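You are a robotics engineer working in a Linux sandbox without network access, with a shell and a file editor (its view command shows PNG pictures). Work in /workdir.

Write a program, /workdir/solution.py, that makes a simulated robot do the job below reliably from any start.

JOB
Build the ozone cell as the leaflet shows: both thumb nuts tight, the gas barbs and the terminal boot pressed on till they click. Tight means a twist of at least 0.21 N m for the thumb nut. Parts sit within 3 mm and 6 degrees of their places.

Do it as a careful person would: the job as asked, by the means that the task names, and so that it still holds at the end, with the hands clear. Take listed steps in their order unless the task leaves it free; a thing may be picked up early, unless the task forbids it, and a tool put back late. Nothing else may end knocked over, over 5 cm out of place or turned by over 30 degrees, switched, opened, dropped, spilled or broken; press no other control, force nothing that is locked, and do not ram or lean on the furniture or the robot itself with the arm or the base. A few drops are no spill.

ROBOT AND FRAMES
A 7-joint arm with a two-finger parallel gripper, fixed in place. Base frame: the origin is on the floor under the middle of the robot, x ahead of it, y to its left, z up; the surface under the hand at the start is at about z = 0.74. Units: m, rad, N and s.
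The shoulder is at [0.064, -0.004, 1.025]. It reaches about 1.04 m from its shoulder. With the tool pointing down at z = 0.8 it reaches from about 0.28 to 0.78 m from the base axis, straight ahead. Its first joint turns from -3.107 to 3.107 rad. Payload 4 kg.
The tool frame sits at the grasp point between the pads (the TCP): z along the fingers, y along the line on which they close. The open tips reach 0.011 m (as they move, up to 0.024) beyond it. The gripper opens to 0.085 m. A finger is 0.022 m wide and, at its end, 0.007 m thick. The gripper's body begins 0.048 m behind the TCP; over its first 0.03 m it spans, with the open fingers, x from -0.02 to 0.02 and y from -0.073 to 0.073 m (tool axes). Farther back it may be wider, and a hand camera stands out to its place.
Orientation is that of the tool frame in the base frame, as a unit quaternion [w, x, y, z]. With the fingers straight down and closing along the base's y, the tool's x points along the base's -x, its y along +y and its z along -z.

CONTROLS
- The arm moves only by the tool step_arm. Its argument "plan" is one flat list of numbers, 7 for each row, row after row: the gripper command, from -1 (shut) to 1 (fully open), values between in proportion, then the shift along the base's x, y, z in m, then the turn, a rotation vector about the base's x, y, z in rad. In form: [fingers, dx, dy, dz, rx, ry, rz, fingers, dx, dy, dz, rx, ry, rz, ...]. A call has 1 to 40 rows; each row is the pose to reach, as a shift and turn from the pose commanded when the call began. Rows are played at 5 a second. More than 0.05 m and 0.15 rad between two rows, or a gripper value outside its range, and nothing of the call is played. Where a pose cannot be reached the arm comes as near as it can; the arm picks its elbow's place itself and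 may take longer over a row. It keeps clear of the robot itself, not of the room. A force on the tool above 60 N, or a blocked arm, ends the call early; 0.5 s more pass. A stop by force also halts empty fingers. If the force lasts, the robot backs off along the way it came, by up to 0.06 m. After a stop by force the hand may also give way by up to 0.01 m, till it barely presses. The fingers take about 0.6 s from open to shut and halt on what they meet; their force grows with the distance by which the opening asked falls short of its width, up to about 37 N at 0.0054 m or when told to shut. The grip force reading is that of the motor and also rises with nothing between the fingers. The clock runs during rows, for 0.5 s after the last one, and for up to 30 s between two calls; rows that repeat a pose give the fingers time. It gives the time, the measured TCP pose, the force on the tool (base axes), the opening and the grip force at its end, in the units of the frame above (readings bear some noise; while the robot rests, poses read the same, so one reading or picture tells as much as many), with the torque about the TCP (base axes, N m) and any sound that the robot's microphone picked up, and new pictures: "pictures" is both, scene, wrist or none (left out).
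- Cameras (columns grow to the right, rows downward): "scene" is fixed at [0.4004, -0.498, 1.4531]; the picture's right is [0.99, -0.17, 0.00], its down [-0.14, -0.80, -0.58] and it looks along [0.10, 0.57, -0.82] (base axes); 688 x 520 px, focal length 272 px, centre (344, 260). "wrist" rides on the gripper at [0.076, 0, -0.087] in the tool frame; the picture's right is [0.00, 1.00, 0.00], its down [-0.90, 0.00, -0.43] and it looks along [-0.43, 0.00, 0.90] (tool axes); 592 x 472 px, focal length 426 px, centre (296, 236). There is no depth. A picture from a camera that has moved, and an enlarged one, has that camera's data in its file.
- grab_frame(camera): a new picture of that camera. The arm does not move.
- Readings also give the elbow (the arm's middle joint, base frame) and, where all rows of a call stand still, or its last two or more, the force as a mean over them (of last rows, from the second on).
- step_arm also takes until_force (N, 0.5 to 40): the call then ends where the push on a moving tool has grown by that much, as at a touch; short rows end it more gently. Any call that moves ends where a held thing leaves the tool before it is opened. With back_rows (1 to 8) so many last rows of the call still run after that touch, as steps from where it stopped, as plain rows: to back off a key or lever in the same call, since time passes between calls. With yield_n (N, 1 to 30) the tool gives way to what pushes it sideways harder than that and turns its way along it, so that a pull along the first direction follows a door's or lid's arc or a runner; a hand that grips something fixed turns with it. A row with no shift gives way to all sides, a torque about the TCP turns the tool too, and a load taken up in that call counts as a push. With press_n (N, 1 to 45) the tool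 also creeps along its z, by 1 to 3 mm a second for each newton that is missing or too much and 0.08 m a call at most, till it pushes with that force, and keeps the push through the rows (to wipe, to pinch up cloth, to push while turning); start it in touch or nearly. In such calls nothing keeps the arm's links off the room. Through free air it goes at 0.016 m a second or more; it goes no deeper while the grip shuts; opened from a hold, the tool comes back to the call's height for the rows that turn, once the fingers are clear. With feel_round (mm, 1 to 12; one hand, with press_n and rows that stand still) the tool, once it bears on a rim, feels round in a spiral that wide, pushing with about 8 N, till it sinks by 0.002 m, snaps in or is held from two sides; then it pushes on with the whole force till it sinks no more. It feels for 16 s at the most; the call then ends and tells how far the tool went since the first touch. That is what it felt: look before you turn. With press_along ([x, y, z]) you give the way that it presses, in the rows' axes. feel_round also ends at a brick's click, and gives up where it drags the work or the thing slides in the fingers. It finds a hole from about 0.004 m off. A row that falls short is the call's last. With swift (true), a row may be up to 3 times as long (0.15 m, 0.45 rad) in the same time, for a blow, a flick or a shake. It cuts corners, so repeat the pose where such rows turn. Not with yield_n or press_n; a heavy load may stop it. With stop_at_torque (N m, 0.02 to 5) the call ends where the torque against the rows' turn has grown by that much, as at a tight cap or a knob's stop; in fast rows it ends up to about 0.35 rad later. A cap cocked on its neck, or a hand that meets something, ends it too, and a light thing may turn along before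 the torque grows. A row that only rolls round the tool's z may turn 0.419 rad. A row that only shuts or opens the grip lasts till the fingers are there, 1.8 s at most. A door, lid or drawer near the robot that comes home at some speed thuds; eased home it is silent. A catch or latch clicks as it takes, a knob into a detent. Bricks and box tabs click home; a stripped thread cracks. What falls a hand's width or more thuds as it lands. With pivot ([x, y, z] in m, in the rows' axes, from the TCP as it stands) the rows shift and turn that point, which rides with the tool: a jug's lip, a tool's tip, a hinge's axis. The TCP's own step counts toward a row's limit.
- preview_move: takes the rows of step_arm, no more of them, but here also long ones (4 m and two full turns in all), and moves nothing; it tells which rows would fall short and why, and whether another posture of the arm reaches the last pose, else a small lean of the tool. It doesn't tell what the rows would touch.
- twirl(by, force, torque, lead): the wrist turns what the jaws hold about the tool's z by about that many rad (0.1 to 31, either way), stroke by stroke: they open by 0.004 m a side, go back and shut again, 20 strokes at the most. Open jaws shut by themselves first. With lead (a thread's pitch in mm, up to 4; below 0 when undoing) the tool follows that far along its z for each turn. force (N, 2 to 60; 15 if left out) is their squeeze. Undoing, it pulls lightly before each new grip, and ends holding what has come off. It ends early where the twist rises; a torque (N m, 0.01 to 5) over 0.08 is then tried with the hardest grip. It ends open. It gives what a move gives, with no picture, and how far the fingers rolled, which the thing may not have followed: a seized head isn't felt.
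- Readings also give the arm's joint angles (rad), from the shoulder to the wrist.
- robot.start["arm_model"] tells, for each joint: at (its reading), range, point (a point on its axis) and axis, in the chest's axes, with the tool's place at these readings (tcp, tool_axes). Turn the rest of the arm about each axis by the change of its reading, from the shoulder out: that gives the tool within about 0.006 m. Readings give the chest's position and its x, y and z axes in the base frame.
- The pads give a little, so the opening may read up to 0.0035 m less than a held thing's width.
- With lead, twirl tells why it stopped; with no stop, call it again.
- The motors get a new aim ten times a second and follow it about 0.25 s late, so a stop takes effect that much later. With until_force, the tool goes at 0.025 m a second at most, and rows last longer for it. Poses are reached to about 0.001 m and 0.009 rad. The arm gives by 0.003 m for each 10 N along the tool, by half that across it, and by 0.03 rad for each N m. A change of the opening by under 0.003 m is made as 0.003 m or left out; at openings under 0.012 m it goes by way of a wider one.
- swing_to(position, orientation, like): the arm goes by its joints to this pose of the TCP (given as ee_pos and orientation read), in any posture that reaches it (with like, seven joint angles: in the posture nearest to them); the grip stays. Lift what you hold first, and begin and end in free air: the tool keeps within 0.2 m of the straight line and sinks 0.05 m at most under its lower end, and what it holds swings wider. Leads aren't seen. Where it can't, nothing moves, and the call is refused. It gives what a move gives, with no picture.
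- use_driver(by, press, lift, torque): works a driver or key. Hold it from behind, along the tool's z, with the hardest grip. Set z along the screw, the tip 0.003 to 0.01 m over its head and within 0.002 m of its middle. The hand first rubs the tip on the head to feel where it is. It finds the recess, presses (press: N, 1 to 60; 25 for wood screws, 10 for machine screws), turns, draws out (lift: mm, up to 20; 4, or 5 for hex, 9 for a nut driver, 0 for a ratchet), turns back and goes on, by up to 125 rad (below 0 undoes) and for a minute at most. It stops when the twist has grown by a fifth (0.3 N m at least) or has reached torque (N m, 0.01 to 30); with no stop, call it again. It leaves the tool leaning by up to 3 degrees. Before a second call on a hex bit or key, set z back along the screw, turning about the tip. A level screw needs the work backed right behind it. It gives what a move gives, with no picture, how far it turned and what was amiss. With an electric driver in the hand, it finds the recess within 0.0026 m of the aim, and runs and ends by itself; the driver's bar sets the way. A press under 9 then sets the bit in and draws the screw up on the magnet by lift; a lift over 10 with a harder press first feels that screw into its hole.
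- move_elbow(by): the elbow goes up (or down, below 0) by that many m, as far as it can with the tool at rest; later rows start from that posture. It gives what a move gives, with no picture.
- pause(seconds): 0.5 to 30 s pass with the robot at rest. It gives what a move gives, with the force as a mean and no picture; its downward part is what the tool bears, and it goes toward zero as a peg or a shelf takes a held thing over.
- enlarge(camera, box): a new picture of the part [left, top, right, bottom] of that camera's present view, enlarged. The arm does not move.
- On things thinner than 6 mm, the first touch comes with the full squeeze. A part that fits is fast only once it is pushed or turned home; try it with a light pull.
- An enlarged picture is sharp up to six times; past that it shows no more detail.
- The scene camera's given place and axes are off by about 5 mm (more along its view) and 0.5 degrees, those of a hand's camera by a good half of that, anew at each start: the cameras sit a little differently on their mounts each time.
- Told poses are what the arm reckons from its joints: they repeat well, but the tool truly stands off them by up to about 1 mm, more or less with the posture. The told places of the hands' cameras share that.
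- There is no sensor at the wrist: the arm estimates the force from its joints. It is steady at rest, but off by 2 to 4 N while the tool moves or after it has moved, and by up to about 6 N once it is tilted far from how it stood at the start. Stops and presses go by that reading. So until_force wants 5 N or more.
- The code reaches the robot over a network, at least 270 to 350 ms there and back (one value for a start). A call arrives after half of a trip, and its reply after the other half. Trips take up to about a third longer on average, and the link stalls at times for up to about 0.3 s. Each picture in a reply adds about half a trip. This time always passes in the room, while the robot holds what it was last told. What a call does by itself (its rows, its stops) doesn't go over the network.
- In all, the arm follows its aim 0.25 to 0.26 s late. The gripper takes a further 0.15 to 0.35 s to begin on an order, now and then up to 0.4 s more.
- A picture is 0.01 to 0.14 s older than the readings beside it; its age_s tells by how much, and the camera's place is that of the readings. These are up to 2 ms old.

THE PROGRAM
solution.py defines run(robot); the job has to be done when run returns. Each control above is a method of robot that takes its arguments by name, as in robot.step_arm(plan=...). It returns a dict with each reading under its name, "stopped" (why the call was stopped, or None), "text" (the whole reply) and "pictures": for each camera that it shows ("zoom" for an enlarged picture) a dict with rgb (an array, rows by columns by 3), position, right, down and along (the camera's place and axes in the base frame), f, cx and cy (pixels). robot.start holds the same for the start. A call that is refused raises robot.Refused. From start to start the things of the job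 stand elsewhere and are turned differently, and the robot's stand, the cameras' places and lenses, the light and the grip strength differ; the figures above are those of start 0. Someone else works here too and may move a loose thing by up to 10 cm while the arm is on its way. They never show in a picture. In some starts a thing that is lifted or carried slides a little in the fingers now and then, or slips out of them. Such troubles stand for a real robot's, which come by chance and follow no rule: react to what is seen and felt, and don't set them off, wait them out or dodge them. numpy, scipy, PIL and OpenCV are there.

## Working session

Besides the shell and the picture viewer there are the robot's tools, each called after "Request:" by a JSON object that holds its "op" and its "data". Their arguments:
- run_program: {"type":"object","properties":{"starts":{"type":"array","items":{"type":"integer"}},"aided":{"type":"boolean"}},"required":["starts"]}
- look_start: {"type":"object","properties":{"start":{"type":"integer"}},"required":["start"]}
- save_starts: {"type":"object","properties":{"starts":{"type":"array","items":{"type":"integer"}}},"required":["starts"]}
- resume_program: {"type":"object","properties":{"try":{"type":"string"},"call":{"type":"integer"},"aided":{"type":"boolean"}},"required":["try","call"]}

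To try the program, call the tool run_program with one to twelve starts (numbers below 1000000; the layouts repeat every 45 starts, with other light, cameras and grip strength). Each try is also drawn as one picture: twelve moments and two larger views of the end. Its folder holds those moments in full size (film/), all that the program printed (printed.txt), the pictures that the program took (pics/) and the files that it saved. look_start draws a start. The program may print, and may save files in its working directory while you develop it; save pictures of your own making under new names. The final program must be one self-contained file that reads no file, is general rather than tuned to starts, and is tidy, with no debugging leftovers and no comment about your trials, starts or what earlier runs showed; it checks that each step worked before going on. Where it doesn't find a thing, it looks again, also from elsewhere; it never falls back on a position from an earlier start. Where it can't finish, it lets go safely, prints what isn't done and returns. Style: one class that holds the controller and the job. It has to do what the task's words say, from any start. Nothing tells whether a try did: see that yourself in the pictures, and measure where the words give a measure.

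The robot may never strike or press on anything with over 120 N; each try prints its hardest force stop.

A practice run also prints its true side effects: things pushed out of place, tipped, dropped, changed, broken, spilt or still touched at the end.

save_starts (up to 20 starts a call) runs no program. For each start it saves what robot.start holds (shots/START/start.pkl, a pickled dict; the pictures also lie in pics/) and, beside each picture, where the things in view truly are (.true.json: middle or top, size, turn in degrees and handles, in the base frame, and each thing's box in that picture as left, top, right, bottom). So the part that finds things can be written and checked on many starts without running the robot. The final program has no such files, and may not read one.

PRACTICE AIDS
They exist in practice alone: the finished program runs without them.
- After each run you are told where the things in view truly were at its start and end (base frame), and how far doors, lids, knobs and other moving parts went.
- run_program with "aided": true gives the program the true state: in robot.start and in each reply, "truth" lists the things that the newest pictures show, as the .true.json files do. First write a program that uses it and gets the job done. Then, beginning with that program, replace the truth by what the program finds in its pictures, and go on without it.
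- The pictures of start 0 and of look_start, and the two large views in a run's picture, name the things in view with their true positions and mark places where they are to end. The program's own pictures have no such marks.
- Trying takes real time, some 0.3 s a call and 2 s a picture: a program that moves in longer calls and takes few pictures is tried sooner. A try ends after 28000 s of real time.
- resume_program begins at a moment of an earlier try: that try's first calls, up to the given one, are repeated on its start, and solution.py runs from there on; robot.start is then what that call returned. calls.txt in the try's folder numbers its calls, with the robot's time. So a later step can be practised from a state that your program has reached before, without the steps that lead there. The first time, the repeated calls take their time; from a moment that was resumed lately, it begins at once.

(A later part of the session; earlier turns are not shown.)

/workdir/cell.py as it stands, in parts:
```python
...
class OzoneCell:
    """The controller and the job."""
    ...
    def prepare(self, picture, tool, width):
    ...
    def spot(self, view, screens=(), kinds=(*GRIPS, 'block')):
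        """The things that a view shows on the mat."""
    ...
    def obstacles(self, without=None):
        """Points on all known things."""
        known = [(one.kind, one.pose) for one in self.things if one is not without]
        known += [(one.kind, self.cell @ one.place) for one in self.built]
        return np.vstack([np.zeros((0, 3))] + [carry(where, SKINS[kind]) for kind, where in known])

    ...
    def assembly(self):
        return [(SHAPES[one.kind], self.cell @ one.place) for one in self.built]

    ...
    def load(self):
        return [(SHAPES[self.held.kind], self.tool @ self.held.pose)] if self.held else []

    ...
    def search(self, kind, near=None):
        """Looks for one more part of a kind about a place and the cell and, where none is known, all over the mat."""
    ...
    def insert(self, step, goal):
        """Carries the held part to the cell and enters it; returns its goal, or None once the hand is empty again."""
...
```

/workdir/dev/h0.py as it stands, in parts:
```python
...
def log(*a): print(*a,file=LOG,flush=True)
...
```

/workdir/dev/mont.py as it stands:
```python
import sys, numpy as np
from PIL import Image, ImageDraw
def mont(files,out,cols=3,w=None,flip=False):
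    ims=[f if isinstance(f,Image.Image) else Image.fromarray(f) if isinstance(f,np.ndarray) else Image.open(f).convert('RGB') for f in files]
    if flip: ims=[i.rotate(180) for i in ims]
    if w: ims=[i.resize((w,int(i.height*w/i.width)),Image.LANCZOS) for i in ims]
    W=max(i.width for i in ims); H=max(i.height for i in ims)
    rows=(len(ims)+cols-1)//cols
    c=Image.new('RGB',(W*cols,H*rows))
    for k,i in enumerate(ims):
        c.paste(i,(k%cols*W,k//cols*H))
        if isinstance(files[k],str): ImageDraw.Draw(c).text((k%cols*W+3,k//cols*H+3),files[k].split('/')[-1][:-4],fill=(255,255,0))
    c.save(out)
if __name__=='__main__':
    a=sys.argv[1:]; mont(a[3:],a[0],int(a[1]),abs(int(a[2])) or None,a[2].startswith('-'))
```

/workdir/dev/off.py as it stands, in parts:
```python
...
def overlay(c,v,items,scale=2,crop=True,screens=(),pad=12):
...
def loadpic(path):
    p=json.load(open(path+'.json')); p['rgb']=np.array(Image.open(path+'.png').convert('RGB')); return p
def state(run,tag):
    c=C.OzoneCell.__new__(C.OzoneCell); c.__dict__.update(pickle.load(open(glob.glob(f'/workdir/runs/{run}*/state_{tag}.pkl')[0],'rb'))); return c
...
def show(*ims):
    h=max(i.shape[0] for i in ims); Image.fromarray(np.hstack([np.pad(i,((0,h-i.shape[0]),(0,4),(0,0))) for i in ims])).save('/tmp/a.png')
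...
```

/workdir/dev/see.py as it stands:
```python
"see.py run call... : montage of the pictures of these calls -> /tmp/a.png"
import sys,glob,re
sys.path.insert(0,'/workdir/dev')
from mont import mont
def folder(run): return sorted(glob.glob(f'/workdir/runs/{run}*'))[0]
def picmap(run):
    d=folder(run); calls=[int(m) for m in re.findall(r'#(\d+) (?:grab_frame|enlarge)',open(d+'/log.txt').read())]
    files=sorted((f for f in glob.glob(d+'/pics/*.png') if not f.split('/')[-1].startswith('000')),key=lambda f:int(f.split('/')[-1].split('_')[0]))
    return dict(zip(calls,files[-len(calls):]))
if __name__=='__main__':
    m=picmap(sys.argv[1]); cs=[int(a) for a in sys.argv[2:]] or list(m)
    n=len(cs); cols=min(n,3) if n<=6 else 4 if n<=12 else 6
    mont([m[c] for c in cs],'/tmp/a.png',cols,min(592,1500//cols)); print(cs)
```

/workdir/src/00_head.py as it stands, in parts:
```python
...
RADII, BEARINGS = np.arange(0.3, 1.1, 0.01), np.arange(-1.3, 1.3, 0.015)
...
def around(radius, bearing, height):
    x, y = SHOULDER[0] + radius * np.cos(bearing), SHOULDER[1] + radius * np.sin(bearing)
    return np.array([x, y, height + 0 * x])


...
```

View /workdir/runs/023_start0/film.png

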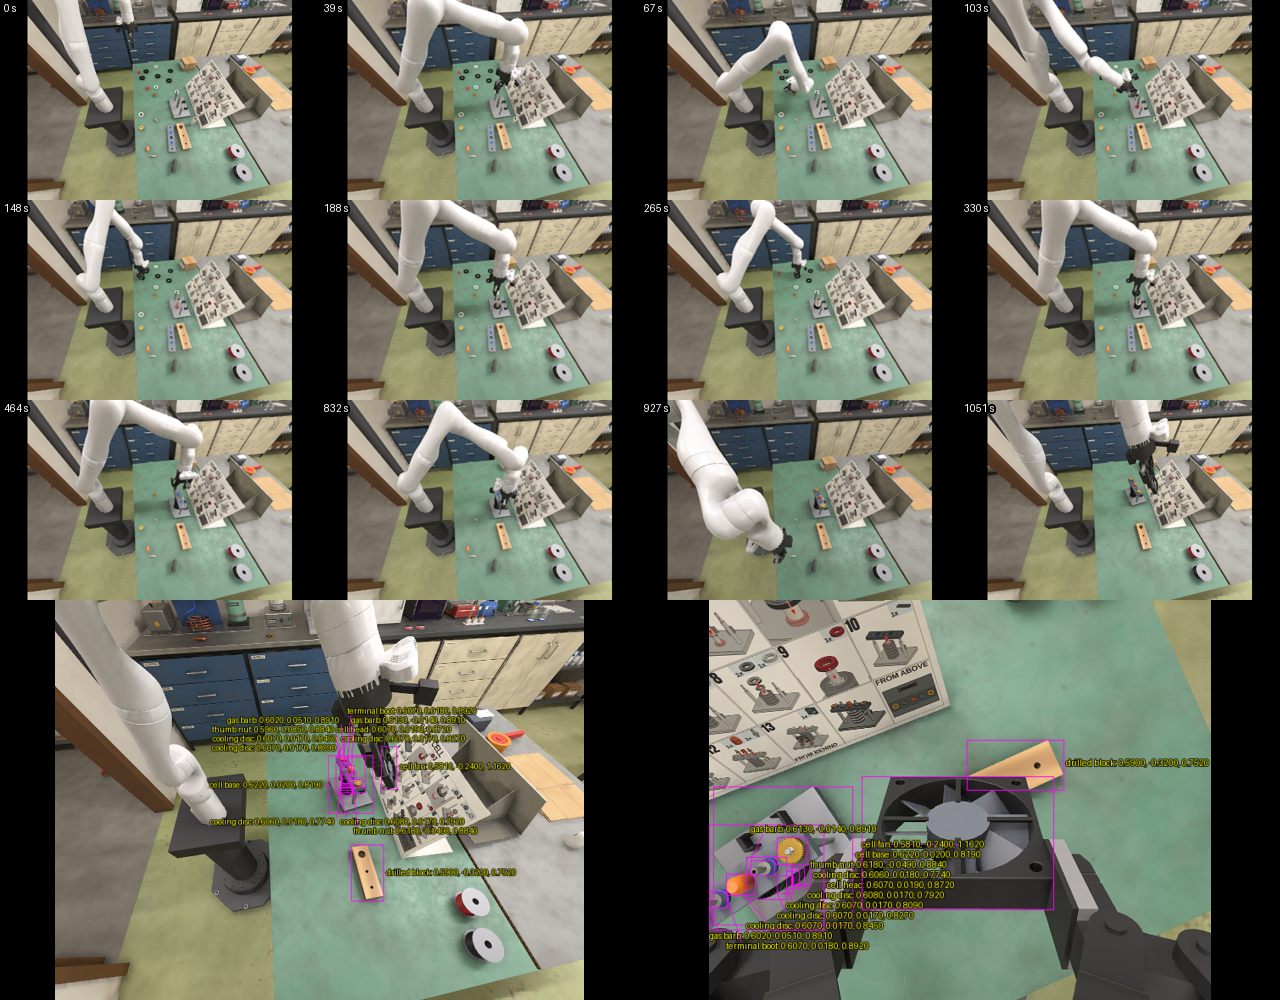

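```bash
cd /workdir && cat runs/023_start4/log.txt | cut -c1-240 | head -90; cat runs/023_start4/printed.txt | head -20
```

```text
   #1 swing_to   t 7.9 [ 351.4  452.2 1237.9] F [ 1. -0. -0.] w 0.0852 0.1   
   #2 grab_frame
   #3 swing_to   t 10.5 [ 483.7  331.6 1238.5] F [ 1. -1.  1.] w 0.0852 0.0   
   #4 grab_frame
   #5 swing_to   t 13.0 [ 569.   174.7 1238.4] F [ 0. -1.  1.] w 0.0852 0.0   
   #6 grab_frame
   #7 swing_to   t 15.6 [ 598.    -1.5 1238.1] F [ 1. -1.  2.] w 0.0852 0.0   
   #8 grab_frame
   #9 swing_to   t 18.2 [ 567.8 -177.4 1238.9] F [1. 2. 0.] w 0.0852 0.1   
   #10 grab_frame
   #11 swing_to   t 20.7 [ 482.  -333.7 1238.3] F [1. 1. 3.] w 0.0852 0.0   
   #12 grab_frame
   #13 swing_to   t 23.3 [ 349.3 -453.7 1237.9] F [1. 0. 2.] w 0.0852 0.0   
   #14 grab_frame
   #15 swing_to   t 34.0 [ 620.2 -103.1  980. ] F [-2.  0. -0.] w 0.0852 0.0   
   #16 grab_frame
   #17 swing_to   t 40.2 [ 619.8 -103.2  979.8] F [ 1. -1.  1.] w 0.0852 0.0   
   #18 grab_frame
   #19 swing_to   t 46.3 [ 620.2 -103.3  978.9] F [-0. -0.  1.] w 0.0852 0.0   
   #20 grab_frame
   #21 swing_to   t 52.4 [ 620.3 -103.1  980.4] F [ 1. -0.  2.] w 0.0852 0.0   
   #22 grab_frame
      fit ['base'] d [-0.16  1.51 -0.02 -0.03 -0.02 -0.1 ] 0.77
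      fit ['base'] d [ 0.01 -0.01 -0.   -0.02 -0.02 -0.  ] 0.77
      fit ['base'] d [ 0.   -0.01 -0.   -0.02 -0.01 -0.  ] 0.77
      fit ['base'] d [ 0.   -0.01 -0.   -0.01 -0.01 -0.  ] 0.77
observe  -> (disc/u[692. 306.]s1.70) 0.2s
observe  -> (spacer/u[744.  97.]s1.80 spacer/u[667.  41.]s1.77 disc/u[693. 306.]s1.69 disc/u[661. 122.]s1.67 disc/u[554. 233.]s1.67 disc/u[433. 180.]s1.64) 0.3s
observe  -> (seal/u[753. -25.]s1.89 seal/u[ 747. -164.]s1.83 spacer/u[744.  96.]s1.83 spacer/u[667.  40.]s1.82 disc/u[661. 123.]s1.77 nut/u[422. -63.]s1.76 disc/u[554. 233.]s1.68 disc/u[469.  23.]s1.64 disc/u[433. 180.]s1.63 disc/u[692. 306
observe  -> (spacer/u[667.  40.]s1.92 spacer/u[743.  96.]s1.85 seal/u[ 747. -164.]s1.85 nut/u[422. -63.]s1.84 seal/u[753. -25.]s1.84 spacer/u[527. -70.]s1.83 tube/u[ 882. -273.]s1.80 nut/u[ 622. -245.]s1.66 head/u[ 547. -346.]s1.62 disc/u[6
observe  -> (spacer/u[527. -70.]s1.86 seal/u[752. -25.]s1.84 seal/u[ 746. -164.]s1.83 spacer/u[667.  40.]s1.81 nut/u[ 622. -246.]s1.81 spacer/u[ 431. -226.]s1.81 head/u[ 547. -346.]s1.74 spacer/u[743.  96.]s1.73 nut/u[422. -64.]s1.73 boot/l
observe  -> (seal/u[ 746. -165.]s1.87 head/u[ 547. -346.]s1.86 spacer/u[ 431. -226.]s1.84 seal/u[752. -26.]s1.82 nut/u[422. -64.]s1.76 nut/u[ 622. -246.]s1.75 block/u[ 694. -372.]s1.70 boot/l[ 548. -570.]s1.67 fan/u[ 447. -412.]s1.55 tube/u
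observe  -> (nut/u[ 621. -246.]s1.78 block/u[ 687. -372.]s1.78 boot/l[ 548. -569.]s1.72 fan/u[ 447. -412.]s1.67 barb/l[ 442. -314.]s1.21) 0.3s
observe  -> (seal/u[ 745. -164.]s1.88 seal/u[751. -26.]s1.84 spacer/u[742.  95.]s1.83 spacer/u[526. -70.]s1.78 nut/u[ 621. -246.]s1.66) 0.3s
observe  -> (spacer/u[526. -70.]s1.87 spacer/u[742.  95.]s1.84 seal/u[751. -26.]s1.82 spacer/u[666.  40.]s1.81 disc/u[469.  22.]s1.58 disc/u[553. 231.]s1.45 barb/l[ 508. -184.]s1.21) 0.3s
observe  -> (spacer/u[526. -70.]s1.87 seal/u[ 745. -164.]s1.83 spacer/u[ 431. -225.]s1.83 nut/u[ 622. -245.]s1.80 disc/u[468.  23.]s1.65 barb/l[ 509. -184.]s1.35) 0.4s
observe  -> (seal/u[751. -25.]s1.86 seal/u[ 745. -164.]s1.85 spacer/u[526. -69.]s1.71 block/u[ 694. -372.]s1.59 nut/u[ 621. -245.]s1.51 barb/l[ 508. -184.]s1.24) 0.3s
==== step 0 seal
== saved step0 at call 22
plan (seal/u[751. -25.]s1.86 seal) -> plan(3.90 direct=True lean=49) 0.6s
   #23 step_arm 1r  t 61.5 [ 620.4 -103.   980.3] F [ 1. -1.  2.] w 0.0424 0.1   
   #24 swing_to   t 66.4 [ 975.6   70.5 1082.6] F [-1. -2.  0.] w 0.0424 0.1   
   #25 swing_to   t 70.5 [ 865.5  -35.7 1006.4] F [ 0. -1.  0.] w 0.042 0.1 the arm was blocked (hand on something outside); the commanded pose is now the measured one  (array([ 0.27,  1.03, -0.04,  0.88, -1.85, -1.11,  1.24]), array([ 0.32
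   #26 grab_frame
observe  -> () 0.1s
confirm (seal/u[751. -25.]s1.86) -> None 0.2s
   #27 step_arm 1r  t 73.6 [ 866.6  -36.3 1008.4] F [ 0. -2.  1.] w 0.0852 0.2   
   #28 swing_to   t 77.8 [ 941.   108.2 1198.1] F [0. 0. 3.] w 0.0852 0.1   
   #29 swing_to   t 81.7 [ 686.2  -20.6 1086.1] F [1. 1. 2.] w 0.0852 0.0   
   #30 grab_frame
observe  -> (spacer/u[667.  40.]s1.87 spacer/u[527. -69.]s1.73) 0.4s
   #31 swing_to   t 84.8 [ 568.8  -91.5 1088.8] F [0. 1. 1.] w 0.0852 0.1   
   #32 grab_frame
observe  -> (spacer/u[526. -69.]s1.85 spacer/u[666.  40.]s1.77 nut/u[ 622. -245.]s1.75 nut/u[422. -63.]s1.70 disc/u[468.  23.]s1.64 disc/u[661. 122.]s1.62) 0.5s
search (seal [ 0.75 -0.03  0.74]) -> None 1.0s
plan (seal/u[ 745. -164.]s1.85 seal) -> plan(4.74 direct=False lean=0) 0.8s
   #33 step_arm 1r  t 88.7 [ 569.1  -91.2 1088.8] F [0. 1. 1.] w 0.0416 0.0   
   #34 swing_to   t 92.7 [ 744.8 -163.6  864.7] F [-1.  0.  2.] w 0.0416 0.0   
   #35 grab_frame
observe  -> (nut/u[ 622. -246.]s1.66) 0.2s
confirm (seal/u[ 745. -164.]s1.85) -> None 0.2s
   #36 step_arm 1r  t 95.8 [ 744.8 -163.5  865. ] F [-1. -0.  2.] w 0.0848 0.0   
   #37 swing_to   t 98.9 [ 670.7 -145.3 1088.5] F [-1. -2. -0.] w 0.0848 0.0   
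   #38 grab_frame
observe  -> (spacer/u[527. -70.]s1.79 nut/u[ 622. -245.]s1.75 tube/u[ 881. -272.]s1.70 block/u[ 688. -372.]s1.61 barb/l[ 508. -184.]s1.24) 0.4s
   #39 swing_to   t 101.9 [ 568.2  -91.5 1088.6] F [ 1. -0.  2.] w 0.0848 0.1   
   #40 grab_frame
observe  -> (spacer/u[526. -70.]s1.86 nut/u[ 622. -245.]s1.79 spacer/u[666.  40.]s1.78 nut/u[422. -63.]s1.72 disc/u[468.  22.]s1.67 disc/u[660. 122.]s1.63 barb/l[ 508. -184.]s1.25) 0.6s
   #41 swing_to   t 107.2 [ 326.3  468.5 1238.6] F [ 2. -1.  1.] w 0.0848 0.3   
   #42 grab_frame
observe  -> (disc/u[693. 306.]s1.61) 0.1s
   #43 swing_to   t 109.8 [ 470.8  347.4 1239.1] F [-0.  0.  1.] w 0.0848 0.1   
   #44 grab_frame
observe  -> (spacer/u[667.  41.]s1.80 disc/u[693. 306.]s1.70 disc/u[662. 123.]s1.69 disc/u[553. 233.]s1.64 disc/u[433. 180.]s1.62) 0.3s
   #45 swing_to   t 112.8 [ 566.1  185.2 1239. ] F [2. 0. 0.] w 0.0848 0.0   
   #46 grab_frame
observe  -> (spacer/u[667.  41.]s1.86 nut/u[423. -63.]s1.75 disc/u[661. 122.]s1.73 disc/u[553. 233.]s1.73 disc/u[469.  23.]s1.65 disc/u[433. 180.]s1.63 disc/u[692. 306.]s1.63) 0.4s
   #47 swing_to   t 115.8 [ 597.6   -0.5 1238.9] F [-0. -0. -0.] w 0.0848 0.1   
   #48 grab_frame
observe  -> (spacer/u[667.  40.]s1.93 nut/u[422. -63.]s1.82 spacer/u[527. -70.]s1.81 nut/u[ 622. -245.]s1.65 disc/u[692. 305.]s1.63 head/u[ 547. -346.]s1.62 disc/u[469.  23.]s1.62 disc/u[661. 122.]s1.61 disc/u[433. 180.]s1.49) 0.5s
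   #49 swing_to   t 118.8 [ 565.4 -185.  1238.4] F [ 0. -1.  2.] w 0.0848 0.0   
   #50 grab_frame
observe  -> (spacer/u[526. -70.]s1.87 spacer/u[ 431. -226.]s1.82 spacer/u[666.  40.]s1.81 nut/u[ 622. -246.]s1.79 head/u[ 546. -346.]s1.77 boot/l[ 548. -570.]s1.71 nut/u[422. -64.]s1.69 disc/u[468.  22.]s1.64 disc/u[661. 121.]s1.63 fan/u[ 4
   #51 swing_to   t 122.2 [ 472.2 -346.4 1238.1] F [0. 2. 0.] w 0.0848 0.0   
   #52 grab_frame
observe  -> (spacer/u[ 431. -226.]s1.85 head/u[ 546. -346.]s1.84 nut/u[421. -64.]s1.80 nut/u[ 621. -246.]s1.75 block/u[ 694. -372.]s1.68 boot/l[ 548. -569.]s1.65 fan/u[ 447. -412.]s1.64 barb/l[ 508. -185.]s1.29 barb/l[ 442. -313.]s1.27) 0.5
   #53 swing_to   t 125.2 [ 327.3 -466.3 1238.4] F [0. 0. 2.] w 0.0848 0.0   
   #54 grab_frame
observe  -> (nut/u[ 621. -246.]s1.75 boot/l[ 547. -568.]s1.70 block/u[ 687. -371.]s1.67 fan/u[ 447. -412.]s1.64 barb/l[ 440. -314.]s1.35) 0.3s
   #55 swing_to   t 128.6 [ 352.4 -509.4 1067.8] F [-2. -1.  1.] w 0.0848 0.0   
FAILED RuntimeError('no seal is to be seen')
```

```bash
cd /workdir && sed -n '/==== step 17/,$p' runs/023_start1/log.txt | cut -c1-240 | head -40; echo; sed -n '/==== step 0 /,/==== step 1 /p' runs/023_start3/log.txt | cut -c1-240 | tail -22; sed -n '/==== step 14 /,/==== step 15 /p' runs/023_start3/log.txt | cut -c1-300 | head -46
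```

```text
==== step 17 barb
== saved step17 at call 333
plan (barb/l[ 625. -418.]s1.43 barb) -> plan(inf) 0.0s
plan (barb/l[ 268. -155.]s1.16 barb) -> plan(5.73 direct=False lean=10) 0.5s
   #334 step_arm 1r  t 960.3 [567.5 -43.5 985.7] F [-1.  4.  1.] w 0.018 0.0   
   #335 swing_to   t 974.6 [ 269.  -156.8  985.2] F [0. 1. 2.] w 0.018 0.0   
   #336 step_arm 3r  t 976.1 [ 267.4 -157.   867.1] F [1. 1. 1.] w 0.018 0.0   
   #337 grab_frame
observe  -> () 0.1s
confirm (barb/l[ 268. -155.]s1.16) -> None 0.1s
   #338 step_arm 1r  t 978.4 [ 267.6 -157.4  867.7] F [1. 1. 1.] w 0.0852 0.0   
   #339 swing_to REFUSED it found no way there; nothing moved [-0.64 -0.22  0.    2.    0.    0.91 -0.  ]
   #340 swing_to   t 983.4 [ 320.5 -197.9  974.7] F [-1. -0.  1.] w 0.0852 0.0   
   #341 swing_to REFUSED it found no way there; nothing moved [-0.64 -0.22  0.    2.    0.    0.91 -0.  ]
   #342 swing_to   t 986.3 [ 334.  -206.  1030.1] F [-1.  2.  0.] w 0.0852 0.1   
   #343 swing_to REFUSED it found no way there; nothing moved [-0.64 -0.22  0.    2.    0.    0.91 -0.  ]
   #344 step_arm 6r  t 989.1 [ 339.9 -208.1 1088.7] F [ 0. -0. -0.] w 0.0852 0.0   
   #345 grab_frame
observe  -> (fan/u[ 405. -468.]s1.49) 0.1s
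   #346 swing_to   t 992.0 [ 478.8  -79.9 1088.5] F [ 1. -0.  2.] w 0.0852 0.0   
   #347 grab_frame
observe  -> () 0.1s
search (barb [ 0.27 -0.16  0.74]) -> None 0.4s
plan (barb/l[ 625. -418.]s1.43 barb) -> plan(inf) 0.0s
Traceback (most recent call last):
  File "solution.py", line 1232, in guarded
    try: f()
         ~^^
  File "solution.py", line 1149, in work
    self.install(step)
    ~~~~~~~~~~~~^^^^^^
  File "solution.py", line 1228, in install
    k=[i for i,s in enumerate(STEPS) if s is step][0]; log('==== step',k,step.kind); save(self,f'step{k}'); return _install(self,step)
                                                                                                                   ~~~~~~~~^^^^^^^^^^^
  File "solution.py", line 1187, in f
    t=time.process_time(); r=g(self,*a,**k); log(name,brief(a) if show_args else '','->',brief(r),f'{time.process_time()-t:.1f}s'); return r
                             ~^^^^^^^^^^^^^
  File "solution.py", line 1123, in install
    goal = self.insert(step, self.fetch(step))
                             ~~~~~~~~~~^^^^^^

      fit ['seal'] d [-0.14  0.16 -0.09 -0.   -0.03 -0.  ] 0.73
      seek ['seal'] d [-0.46 -0.17  0.49 -0.01  2.53 -0.  ] 0.83
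see_held (view) -> True 0.1s
      fit ['base'] d [ 0.53 -0.12  0.02 -0.01 -0.   -0.02] 0.78
see_cell (view seal) -> True 0.1s
   #36 step_arm 3r  t 86.8 [651.9 175.8 929. ] F [ 1. -1.  0.] w 0.0316 6.3   
   #37 step_arm 1r {'until_force': 5} t 88.6 [652.3 175.5 905.5] F [ 1. -1. -1.] w 0.0337 12.1   
   #38 step_arm 1r  t 89.9 [652.5 175.4 906.4] F [ 1. -1. -1.] w 0.034 38.3   
   #39 step_arm 1r {'until_force': 30} t 92.0 [652.1 175.4 887.1] F [-7. -2. 17.] w 0.034 38.9   
enter (seal T[662.3 177.6 760. ] [4]) -> T[662.3 177.6 760. ] 0.0s
insert (seal T[661.8 177.7 760. ]) -> T[662.3 177.6 760. ] 0.4s
   #40 step_arm 3r {'until_force': 30} t 96.5 [655.6 176.  804.4] F [-5. -4. 28.] w 0.0328 35.4   
   #41 step_arm 1r  t 97.5 [655.7 175.9 800. ] F [-4. -4. 27.] w 0.0328 35.1   
   #42 step_arm 1r  t 98.5 [655.6 176.2 795.6] F [-4. -4. 28.] w 0.0328 34.9   
   #43 step_arm 1r  t 99.5 [655.3 176.1 795.5] F [ 9.  0. -0.] w 0.0328 35.2   
push (T[651.8 176.2 785.4] 30) -> False 0.0s
   #44 step_arm 1r  t 101.4 [655.1 176.  795.4] F [ 3. -2.  2.] w 0.042 0.0   
   #45 step_arm 5r  t 103.4 [622.3 172.3 953.7] F [-1. -1. -2.] w 0.042 0.1   
   #46 grab_frame
rise (seal T[662.3 177.6 760. ]) -> 0.0149 0.6s
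install (seal) -> False 2.8s
==== step 1 tube
==== step 14 nut
== saved step14 at call 273
plan (nut/u[732. -31.]s1.49 nut) -> plan(0.19 direct=True lean=0) 0.1s
   #274 step_arm 1r  t 678.9 [642.2 122.5 956.7] F [ 0.  1. -0.] w 0.0384 0.0   
   #275 swing_to   t 680.9 [732.4 -32.  869.8] F [-0.  2.  1.] w 0.0384 0.0   
   #276 grab_frame
observe  -> (nut/u[733. -31.]s1.56 barb/l[641. -45.]s1.16) 0.3s
confirm (nut/u[732. -31.]s1.49) -> nut/u[733. -31.]s1.56 0.3s
plan (nut/u[733. -31.]s1.56 nut) -> plan(0.34 direct=True lean=0) 0.1s
   #277 step_arm 5r  t 683.6 [733.  -31.9 781.2] F [-0.  0.  4.] w 0.0384 0.1   
   #278 step_arm 1r {'until_force': 8} t 684.9 [732.5 -31.9 768.3] F [-0.  1.  2.] w 0.0384 0.1   
   #279 step_arm 1r  t 686.4 [732.5 -31.9 768.7] F [-0.  1.  2.] w 0.0292 39.8   
   #280 step_arm 5r  t 687.9 [732.6 -32.1 834.1] F [ 1.  1. -2.] w 0.0 29.9 stopped in row 4: the held thing left the tool; the commanded pose is now the measured one  
   #281 step_arm 1r  t 689.5 [732.8 -32.1 834.3] F [ 0.  1. -1.] w 0.0381 0.1   
   #282 step_arm 1r  t 690.6 [731.7 -31.8 867.7] F [-0.  1. -0.] w 0.0381 0.0   
take (nut/u[733. -31.]s1.56 T[732.8 -30.5 770.1]) -> False 0.0s
plan (nut/u[733. -31.]s1.56 nut) -> plan(0.34 direct=True lean=0) 0.1s
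   #283 step_arm 1r  t 691.7 [732.4 -31.8 868.7] F [-0.  0. -1.] w 0.0381 0.0   
   #284 grab_frame
observe  -> (nut/u[732. -31.]s1.61) 0.2s
confirm (nut/u[733. -31.]s1.56) -> nut/u[732. -31.]s1.61 0.3s
plan (nut/u[732. -31.]s1.61 nut) -> plan(0.10 direct=True lean=0) 0.1s
   #285 step_arm 5r  t 694.4 [733.  -31.5 781.1] F [-2.  1.  2.] w 0.0381 0.0   
   #286 step_arm 1r {'until_force': 8} t 695.7 [733.  -31.5 769.9] F [-2.  0.  2.] w 0.0381 0.0   
   #287 step_arm 1r  t 697.3 [733.  -31.6 769.9] F [-2.  0.  2.] w 0.0292 40.0   
   #288 step_arm 5r  t 699.2 [732.7 -32.2 870.1] F [-1.  2. -0.] w 0.0292 40.0   
take (nut/u[732. -31.]s1.61 T[732.4 -31.  770.1]) -> True 0.0s
   #289 step_arm 2r  t 700.6 [718.8 -31.3 947.4] F [1. 2. 0.] w 0.0292 39.6   
   #290 swing_to   t 704.5 [625.8 233.8 947.6] F [ 0.  1. -0.] w 0.0292 39.6   
   #291 grab_frame
      fit ['nut'] d [-0.24  0.6  -0.01  0.01 -0.03 -0.  ] 0.67
      seek ['nut'] d [-0.01 -0.61  0.16 -0.09  1.01  0.45] 0.7
see_held (view) -> True 0.1s
      fit ['base'] d [ 0.47  0.04 -0.15 -0.01  0.    0.01] 0.69
see_cell (view nut) -> True 0.1s
   #292 step_arm 3r  t 706.6 [655.2 244.3 934.1] F [-1.  0.  1.] w 0.0287 40.0   
   #293 step_arm 1r {'until_force': 5} t 708.0 [654.5 244.4 919.6] F [-0.  2. -2.] w 0.0287 39.2   
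enter (nut T[653.8 245.1 877.3] [4]) -> T[653.8 245.1 877.3] 0.0s
insert (nut T[653.4 245.1 877.4]) -> T[653.8 245.1 877.3] 0.4s
   #294 step_arm 1r {'until_force': 5} t 709.3 [654.  243.9 918.4] F [ 1.  1. -0.] w 0.0287 40.0 stopped in row 1: FORCE;  
   #295 step_arm 1r  t 710.7 [654.  243.9 918.5] F [ 1.  1. -0.] w 0.0381 0.0   
   #296 step_arm 1r  t 711.8 [655.1 245.1 919.1] F [-0.  2. -1.] w 0.0381 0.0   
   #297 twirl  {'by': 31.0, 'lead': 1.25, 'torque': 0.3} t 776.1 [654.3 243.9 917. ] F [-1.  1.  1.] w 0.044 0.1  {'fingers rolled': 15.533, 'strokes': 6} 
   #298 twirl  {'by': 31.0, 'lead': 1.25, 'torque': 0.3} t 808.2 [655.2 243.6 921.4] F [-1.  0.  4.] w 0.0 29.3 the grip shut on nothing {'fingers rolled': 3.142, 'strokes': 2} 
   #299 twirl  {'by': 31.0, 'lead': 1.25, 'torque': 0.3} t 810.5 [655.3 243.7 921.4] F [-1. -0.  3.] w 0.0 28.3 the jaws are shut, and hold nothing {'fingers rolled': 0.0, 'strokes': 0} 
   #300 twirl  {'by': 31.0, 'lead': 1.25, 'torque': 0.3} t 812.9 [655.3 243.7 921.4] F [-1. -0.  3.] w 0.0 29.2 the jaws are shut, and hold nothing {'fingers rolled': 0.0, 'strokes': 0} 
```

View /workdir/runs/023_start4/film.png

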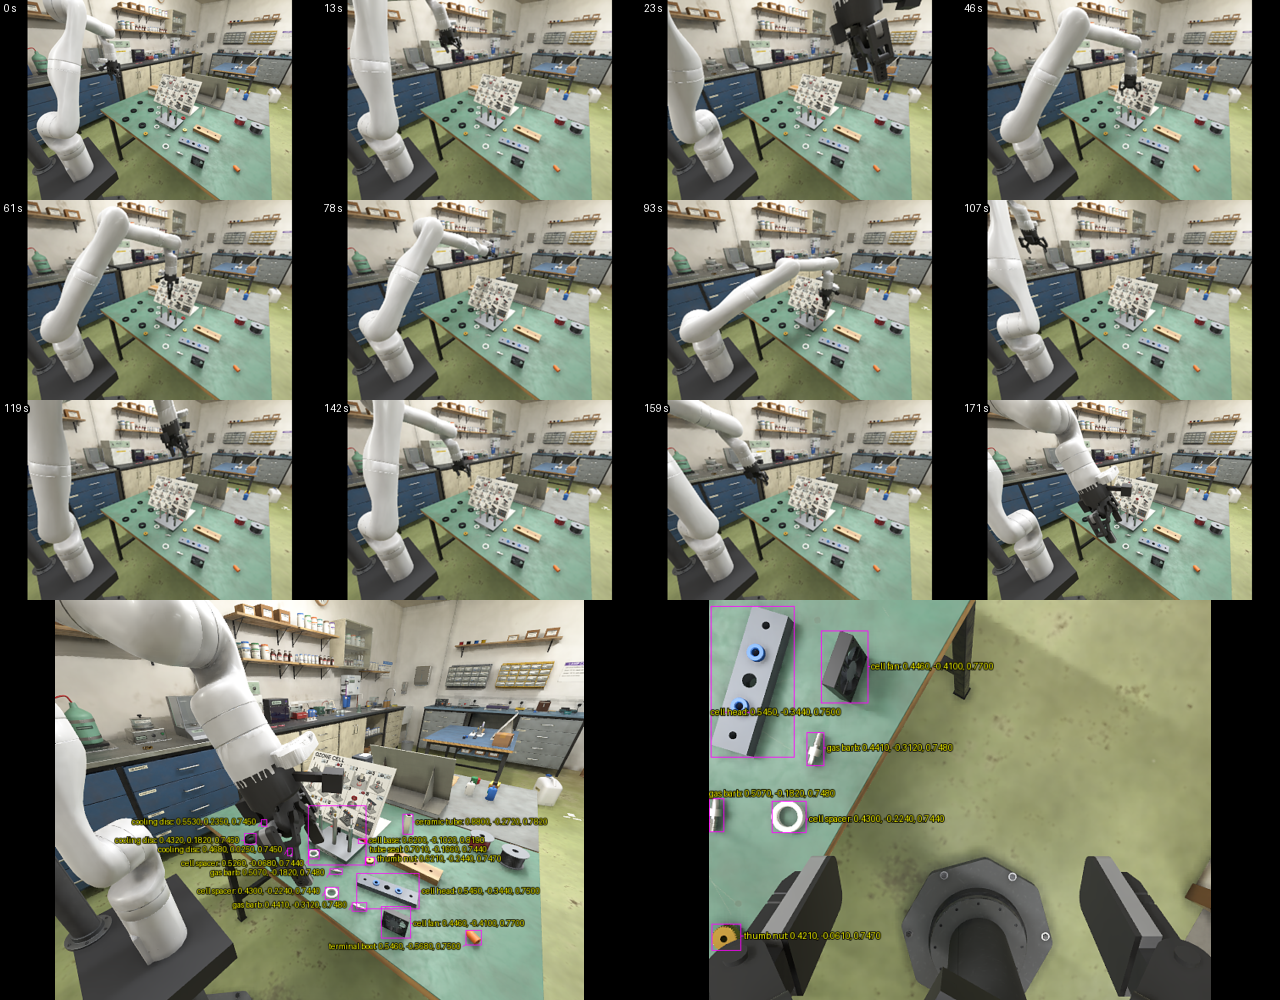

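```bash
cd /workdir && python3 dev/see.py 023_start4 8 10 26 30 35 48
```

```text
[8, 10, 26, 30, 35, 48]
```

View /tmp/a.png

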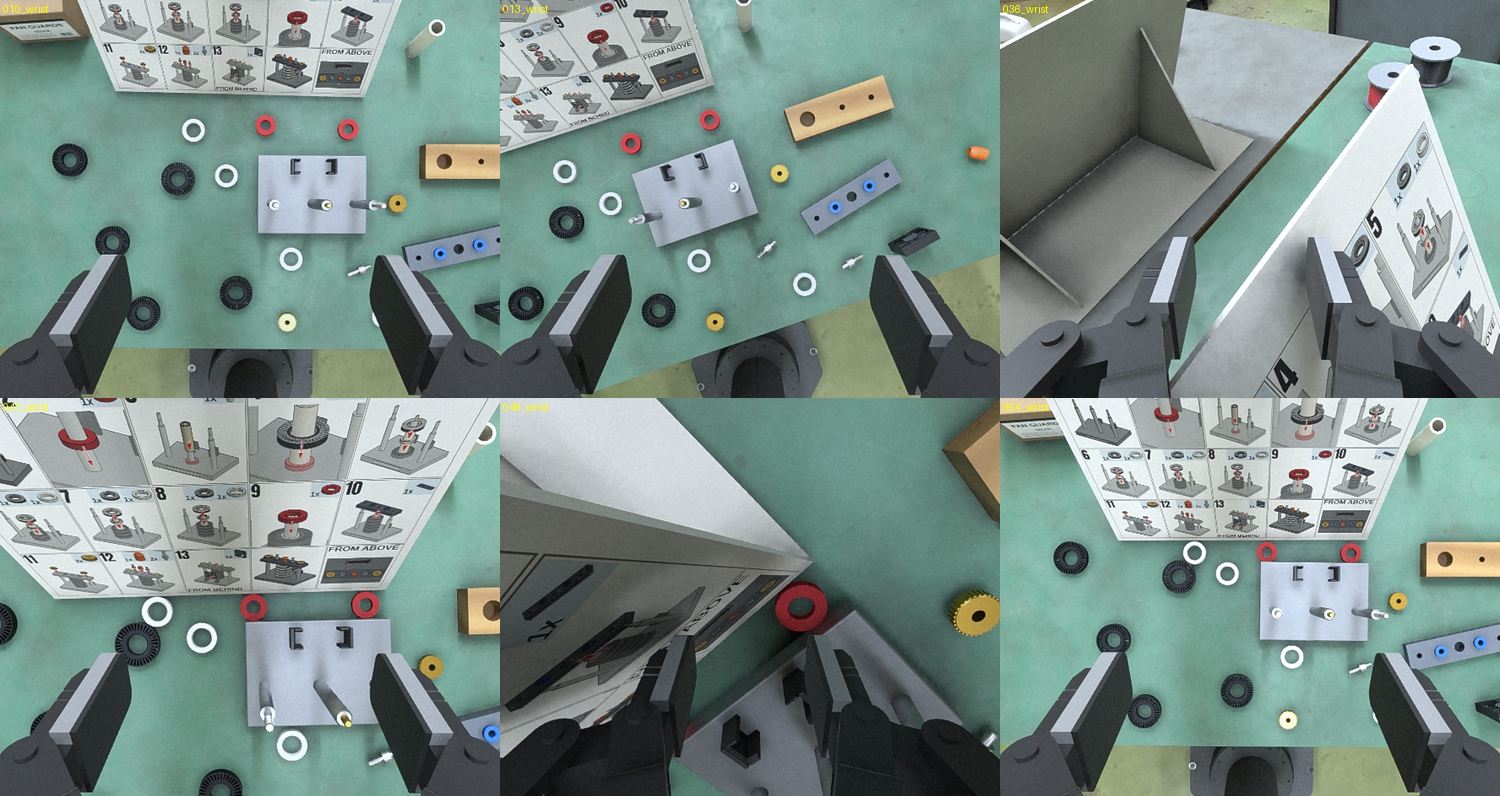

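```bash
cd /workdir
ls shots shots/0 shots/0/pics; python3 - <<'E'
import json,glob,collections
names=collections.Counter()
for f in glob.glob('/workdir/shots/*/pics/*.true.json'):
    d=json.load(open(f))
    for t in (d if isinstance(d,list) else d.get('things',d)): names[t['name']]+=1
print(names)
E
python3 dev/see.py 023_start1 10 12 14 347
```

```text
shots:
0
1
10
11
12
13
14
15
16
17
18
19
2
3
4
5
6
7
8
9

shots/0:
pics
start.pkl

shots/0/pics:
000_scene.json
000_scene.png
000_scene.true.json
000_wrist.json
000_wrist.png
000_wrist.true.json
Counter({'cooling disc': 200, 'cell spacer': 160, 'tube seal': 80, 'cell base': 40, 'ceramic tube': 40, 'cell head': 40, 'cell fan': 40, 'thumb nut': 40})
[10, 12, 14, 347]
```

View /tmp/a.png

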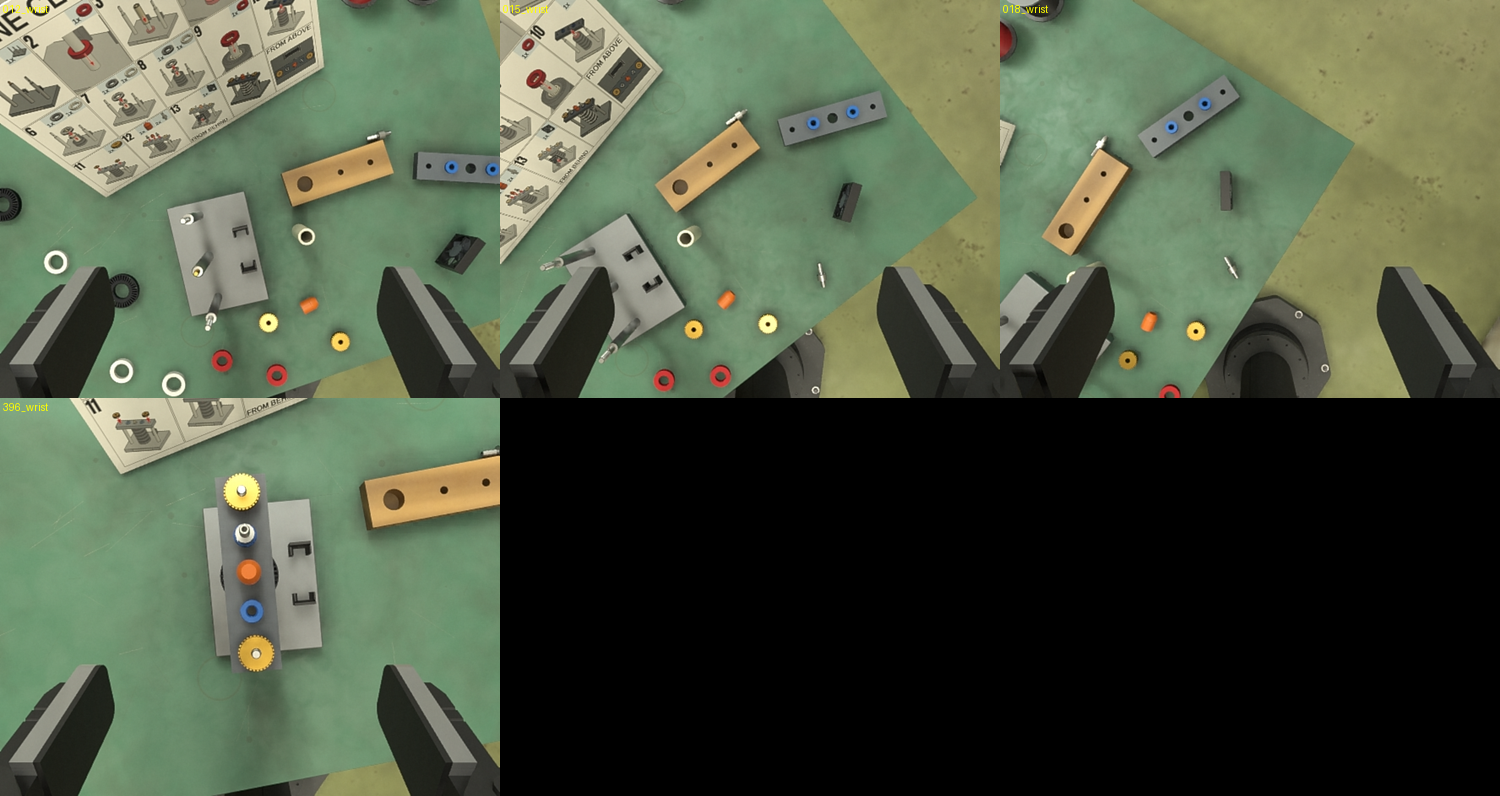

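```bash
cd /workdir && for d in runs/023_*; do echo $d $(stat -c %y $d/state_step0.pkl | cut -c12-19) $(stat -c %y $d/log.txt | cut -c12-19) $(stat -c %y $d/film.png | cut -c12-19); done; nproc; python3 - <<'E'
import sys; sys.path.insert(0,'dev')
from off import *
ims=[]
for s in (0,4,9,13):
    im=Image.open(f'shots/{s}/pics/000_scene.png').convert('RGB'); ims.append(im)
mont(ims,'/tmp/a.png',2)
E
```

```text
runs/023_start0 14:55:15 15:33:02 00:00:00
runs/023_start1 14:55:14 15:32:27 00:00:00
runs/023_start3 14:55:12 15:33:10 00:00:00
runs/023_start4 14:55:17 14:56:34 00:00:00
2
```

View /tmp/a.png

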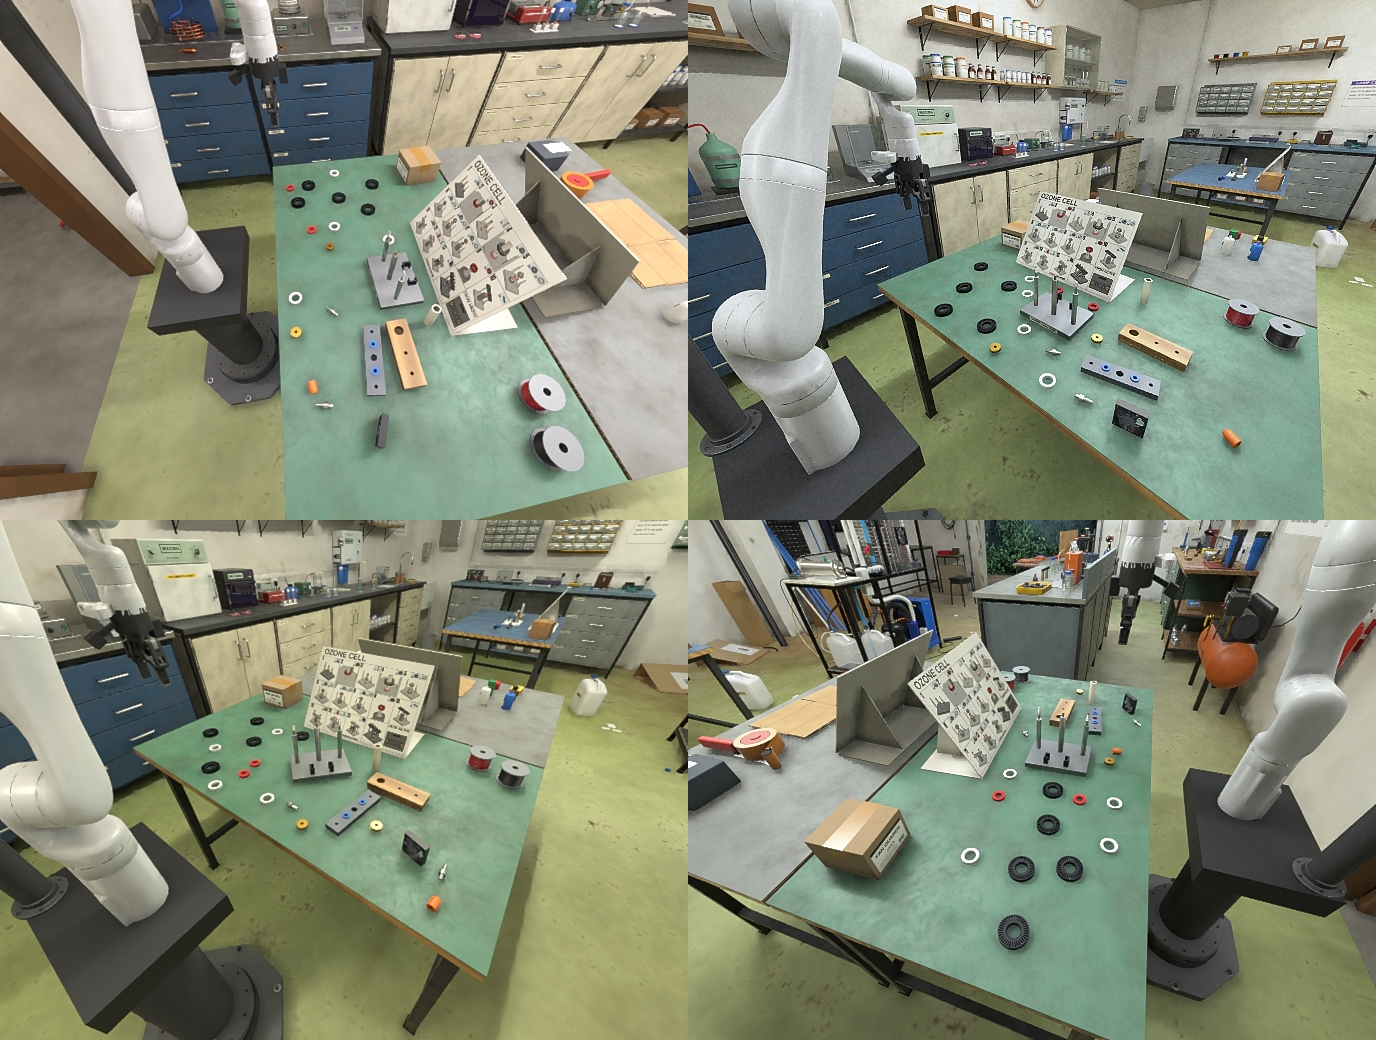

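```bash
cd /workdir && python3 - <<'E'
import json,numpy as np
np.set_printoptions(precision=3,suppress=True)
def ray(s,u,v):
    p=json.load(open(f'shots/{s}/pics/000_scene.json'))
    return np.array(p['position']),np.array(p['along'])+np.array(p['right'])*(u-p['cx'])/p['f']+np.array(p['down'])*(v-p['cy'])/p['f']
for s,cs in ((0,[(411,217),(448,333),(481,157),(566,277)]),(4,[(1016-688,262),(1110-688,301),(1040-688,194),(1147-688,217)]),(9,[(303,731-520),(407,756-520),(320,647-520),(444,665-520)]),(13,[(981-688,778-520),(1021-688,700-520),(908-688,683-520),(978-688,632-520)])):
    B=[]
    for c in cs[:2]:
        o,d=ray(s,*c); B.append(o+d*(0.74-o[2])/d[2])
    e=(B[1]-B[0]); w=np.linalg.norm(e); e/=w
    print(s,B,w)
    for b,c in zip(B,cs[2:]):
        o,d=ray(s,*c); t=o+d*((b-o)@e)/(d@e); print('   top',t,'back',np.linalg.norm((t-b)[:2]).round(3),'h',(t[2]-.74).round(3))
E
python3 - <<'E'
import sys; sys.path.insert(0,'/workdir/dev')
from off import *
ims=[]
for r in ('023_start0','023_start1','023_start3','023_start4'):
    c=state(r,'step0'); im=np.zeros((500,400,3),np.uint8)
    for i,R in enumerate(RADII):
        for j,B in enumerate(BEARINGS):
            x,y,_=around(R,B,0); cv2.circle(im,(int((x)*330),int(250-y*330)),3,(int(c.clutter[i,j]*800),60,60),-1)
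    for x,y,z in c.obstacles(): im[int(250-y*330),int(x*330)]=255
    ims.append(im)
show(*ims)
E
```

```text
0 [array([0.759, 0.146, 0.74 ]), array([ 0.723, -0.287,  0.74 ])] 0.4344525646939853
   top [0.92  0.133 0.975] back 0.162 h 0.235
   top [ 0.87  -0.299  1.006] back 0.148 h 0.266
4 [array([0.79 , 0.213, 0.74 ]), array([ 0.794, -0.195,  0.74 ])] 0.4079896212042814
   top [0.939 0.215 0.983] back 0.149 h 0.243
   top [ 0.998 -0.193  0.966] back 0.204 h 0.226
9 [array([0.763, 0.217, 0.74 ]), array([ 0.844, -0.189,  0.74 ])] 0.41407834329648585
   top [0.927 0.25  1.009] back 0.168 h 0.269
   top [ 1.369 -0.084  0.894] back 0.536 h 0.154
13 [array([0.73 , 0.088, 0.74 ]), array([ 0.78 , -0.408,  0.74 ])] 0.4985828952671103
   top [0.876 0.103 1.009] back 0.146 h 0.269
   top [ 0.933 -0.393  0.99 ] back 0.154 h 0.25
```

View /tmp/a.png

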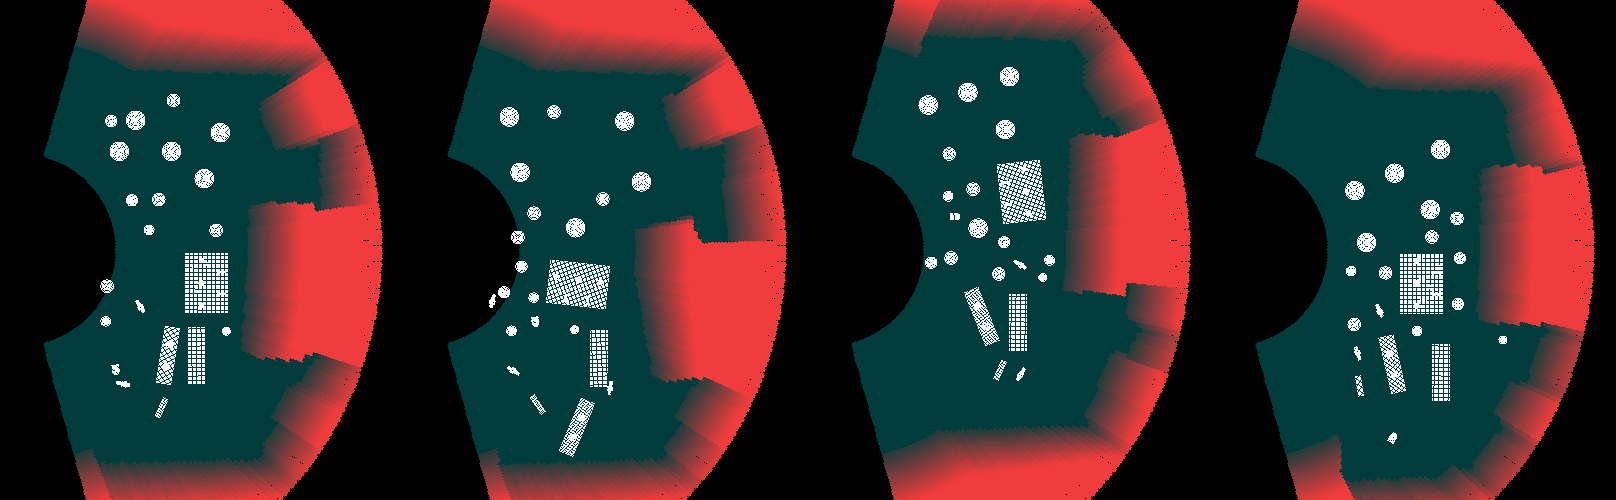

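```bash
cd /workdir && cat >> dev/off.py <<'E'
import see,re
def at_look(run,call):
    "controller state and view at a look of a run"
    d=see.folder(run); S=pickle.load(open(d+'/looks.pkl','rb'))[call]
    c=C.OzoneCell.__new__(C.OzoneCell); c.__dict__.update({k:pickle.loads(v) for k,v in S.items()})
    return c,c.prepare(loadpic(see.picmap(run)[call][:-4]),c.tool,c.width)
def looks(run,what):
    "calls of the pictures that were followed by a log line starting with what"
    out=[]; call=None; kind=None
    for l in open(see.folder(run)+'/log.txt'):
        if m:=re.search(r'#(\d+) grab_frame',l): call=int(m[1])
        if l.startswith('==== step'): kind=l.split()[-1]
        if l.startswith(what): out.append((kind,call))
    return out
E
python3 - <<'E'
import sys; sys.path.insert(0,'/workdir/dev')
from off import *
ims=[]; seen={}
for r in ('023_start0','023_start3'):
    for kind,call in looks(r,'confirm'):
        if kind in('barb','boot','nut','spacer','disc','seal') and seen.setdefault((r,kind),call)==call:
            c,v=at_look(r,call); f=[t for t in c.spot(v,c.assembly()) if t.kind==kind]
            f=min(f,key=lambda t:t.range)
            im=overlay(c,v,[(kind,f.pose)],5); ims.append(cv2.resize(im,None,fx=370/max(im.shape),fy=370/max(im.shape),interpolation=cv2.INTER_AREA)); print(r,kind,round(f.score,2))
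mont(ims,'/tmp/a.png',4)
E
```

```text
023_start0 seal 1.89
023_start0 disc 1.83
023_start0 spacer 1.87
023_start0 nut 1.68
023_start0 boot 1.59
023_start0 barb 1.28
023_start3 seal 1.93
023_start3 disc 1.77
023_start3 spacer 1.83
023_start3 nut 1.57
023_start3 boot 1.63
023_start3 barb 1.28
```

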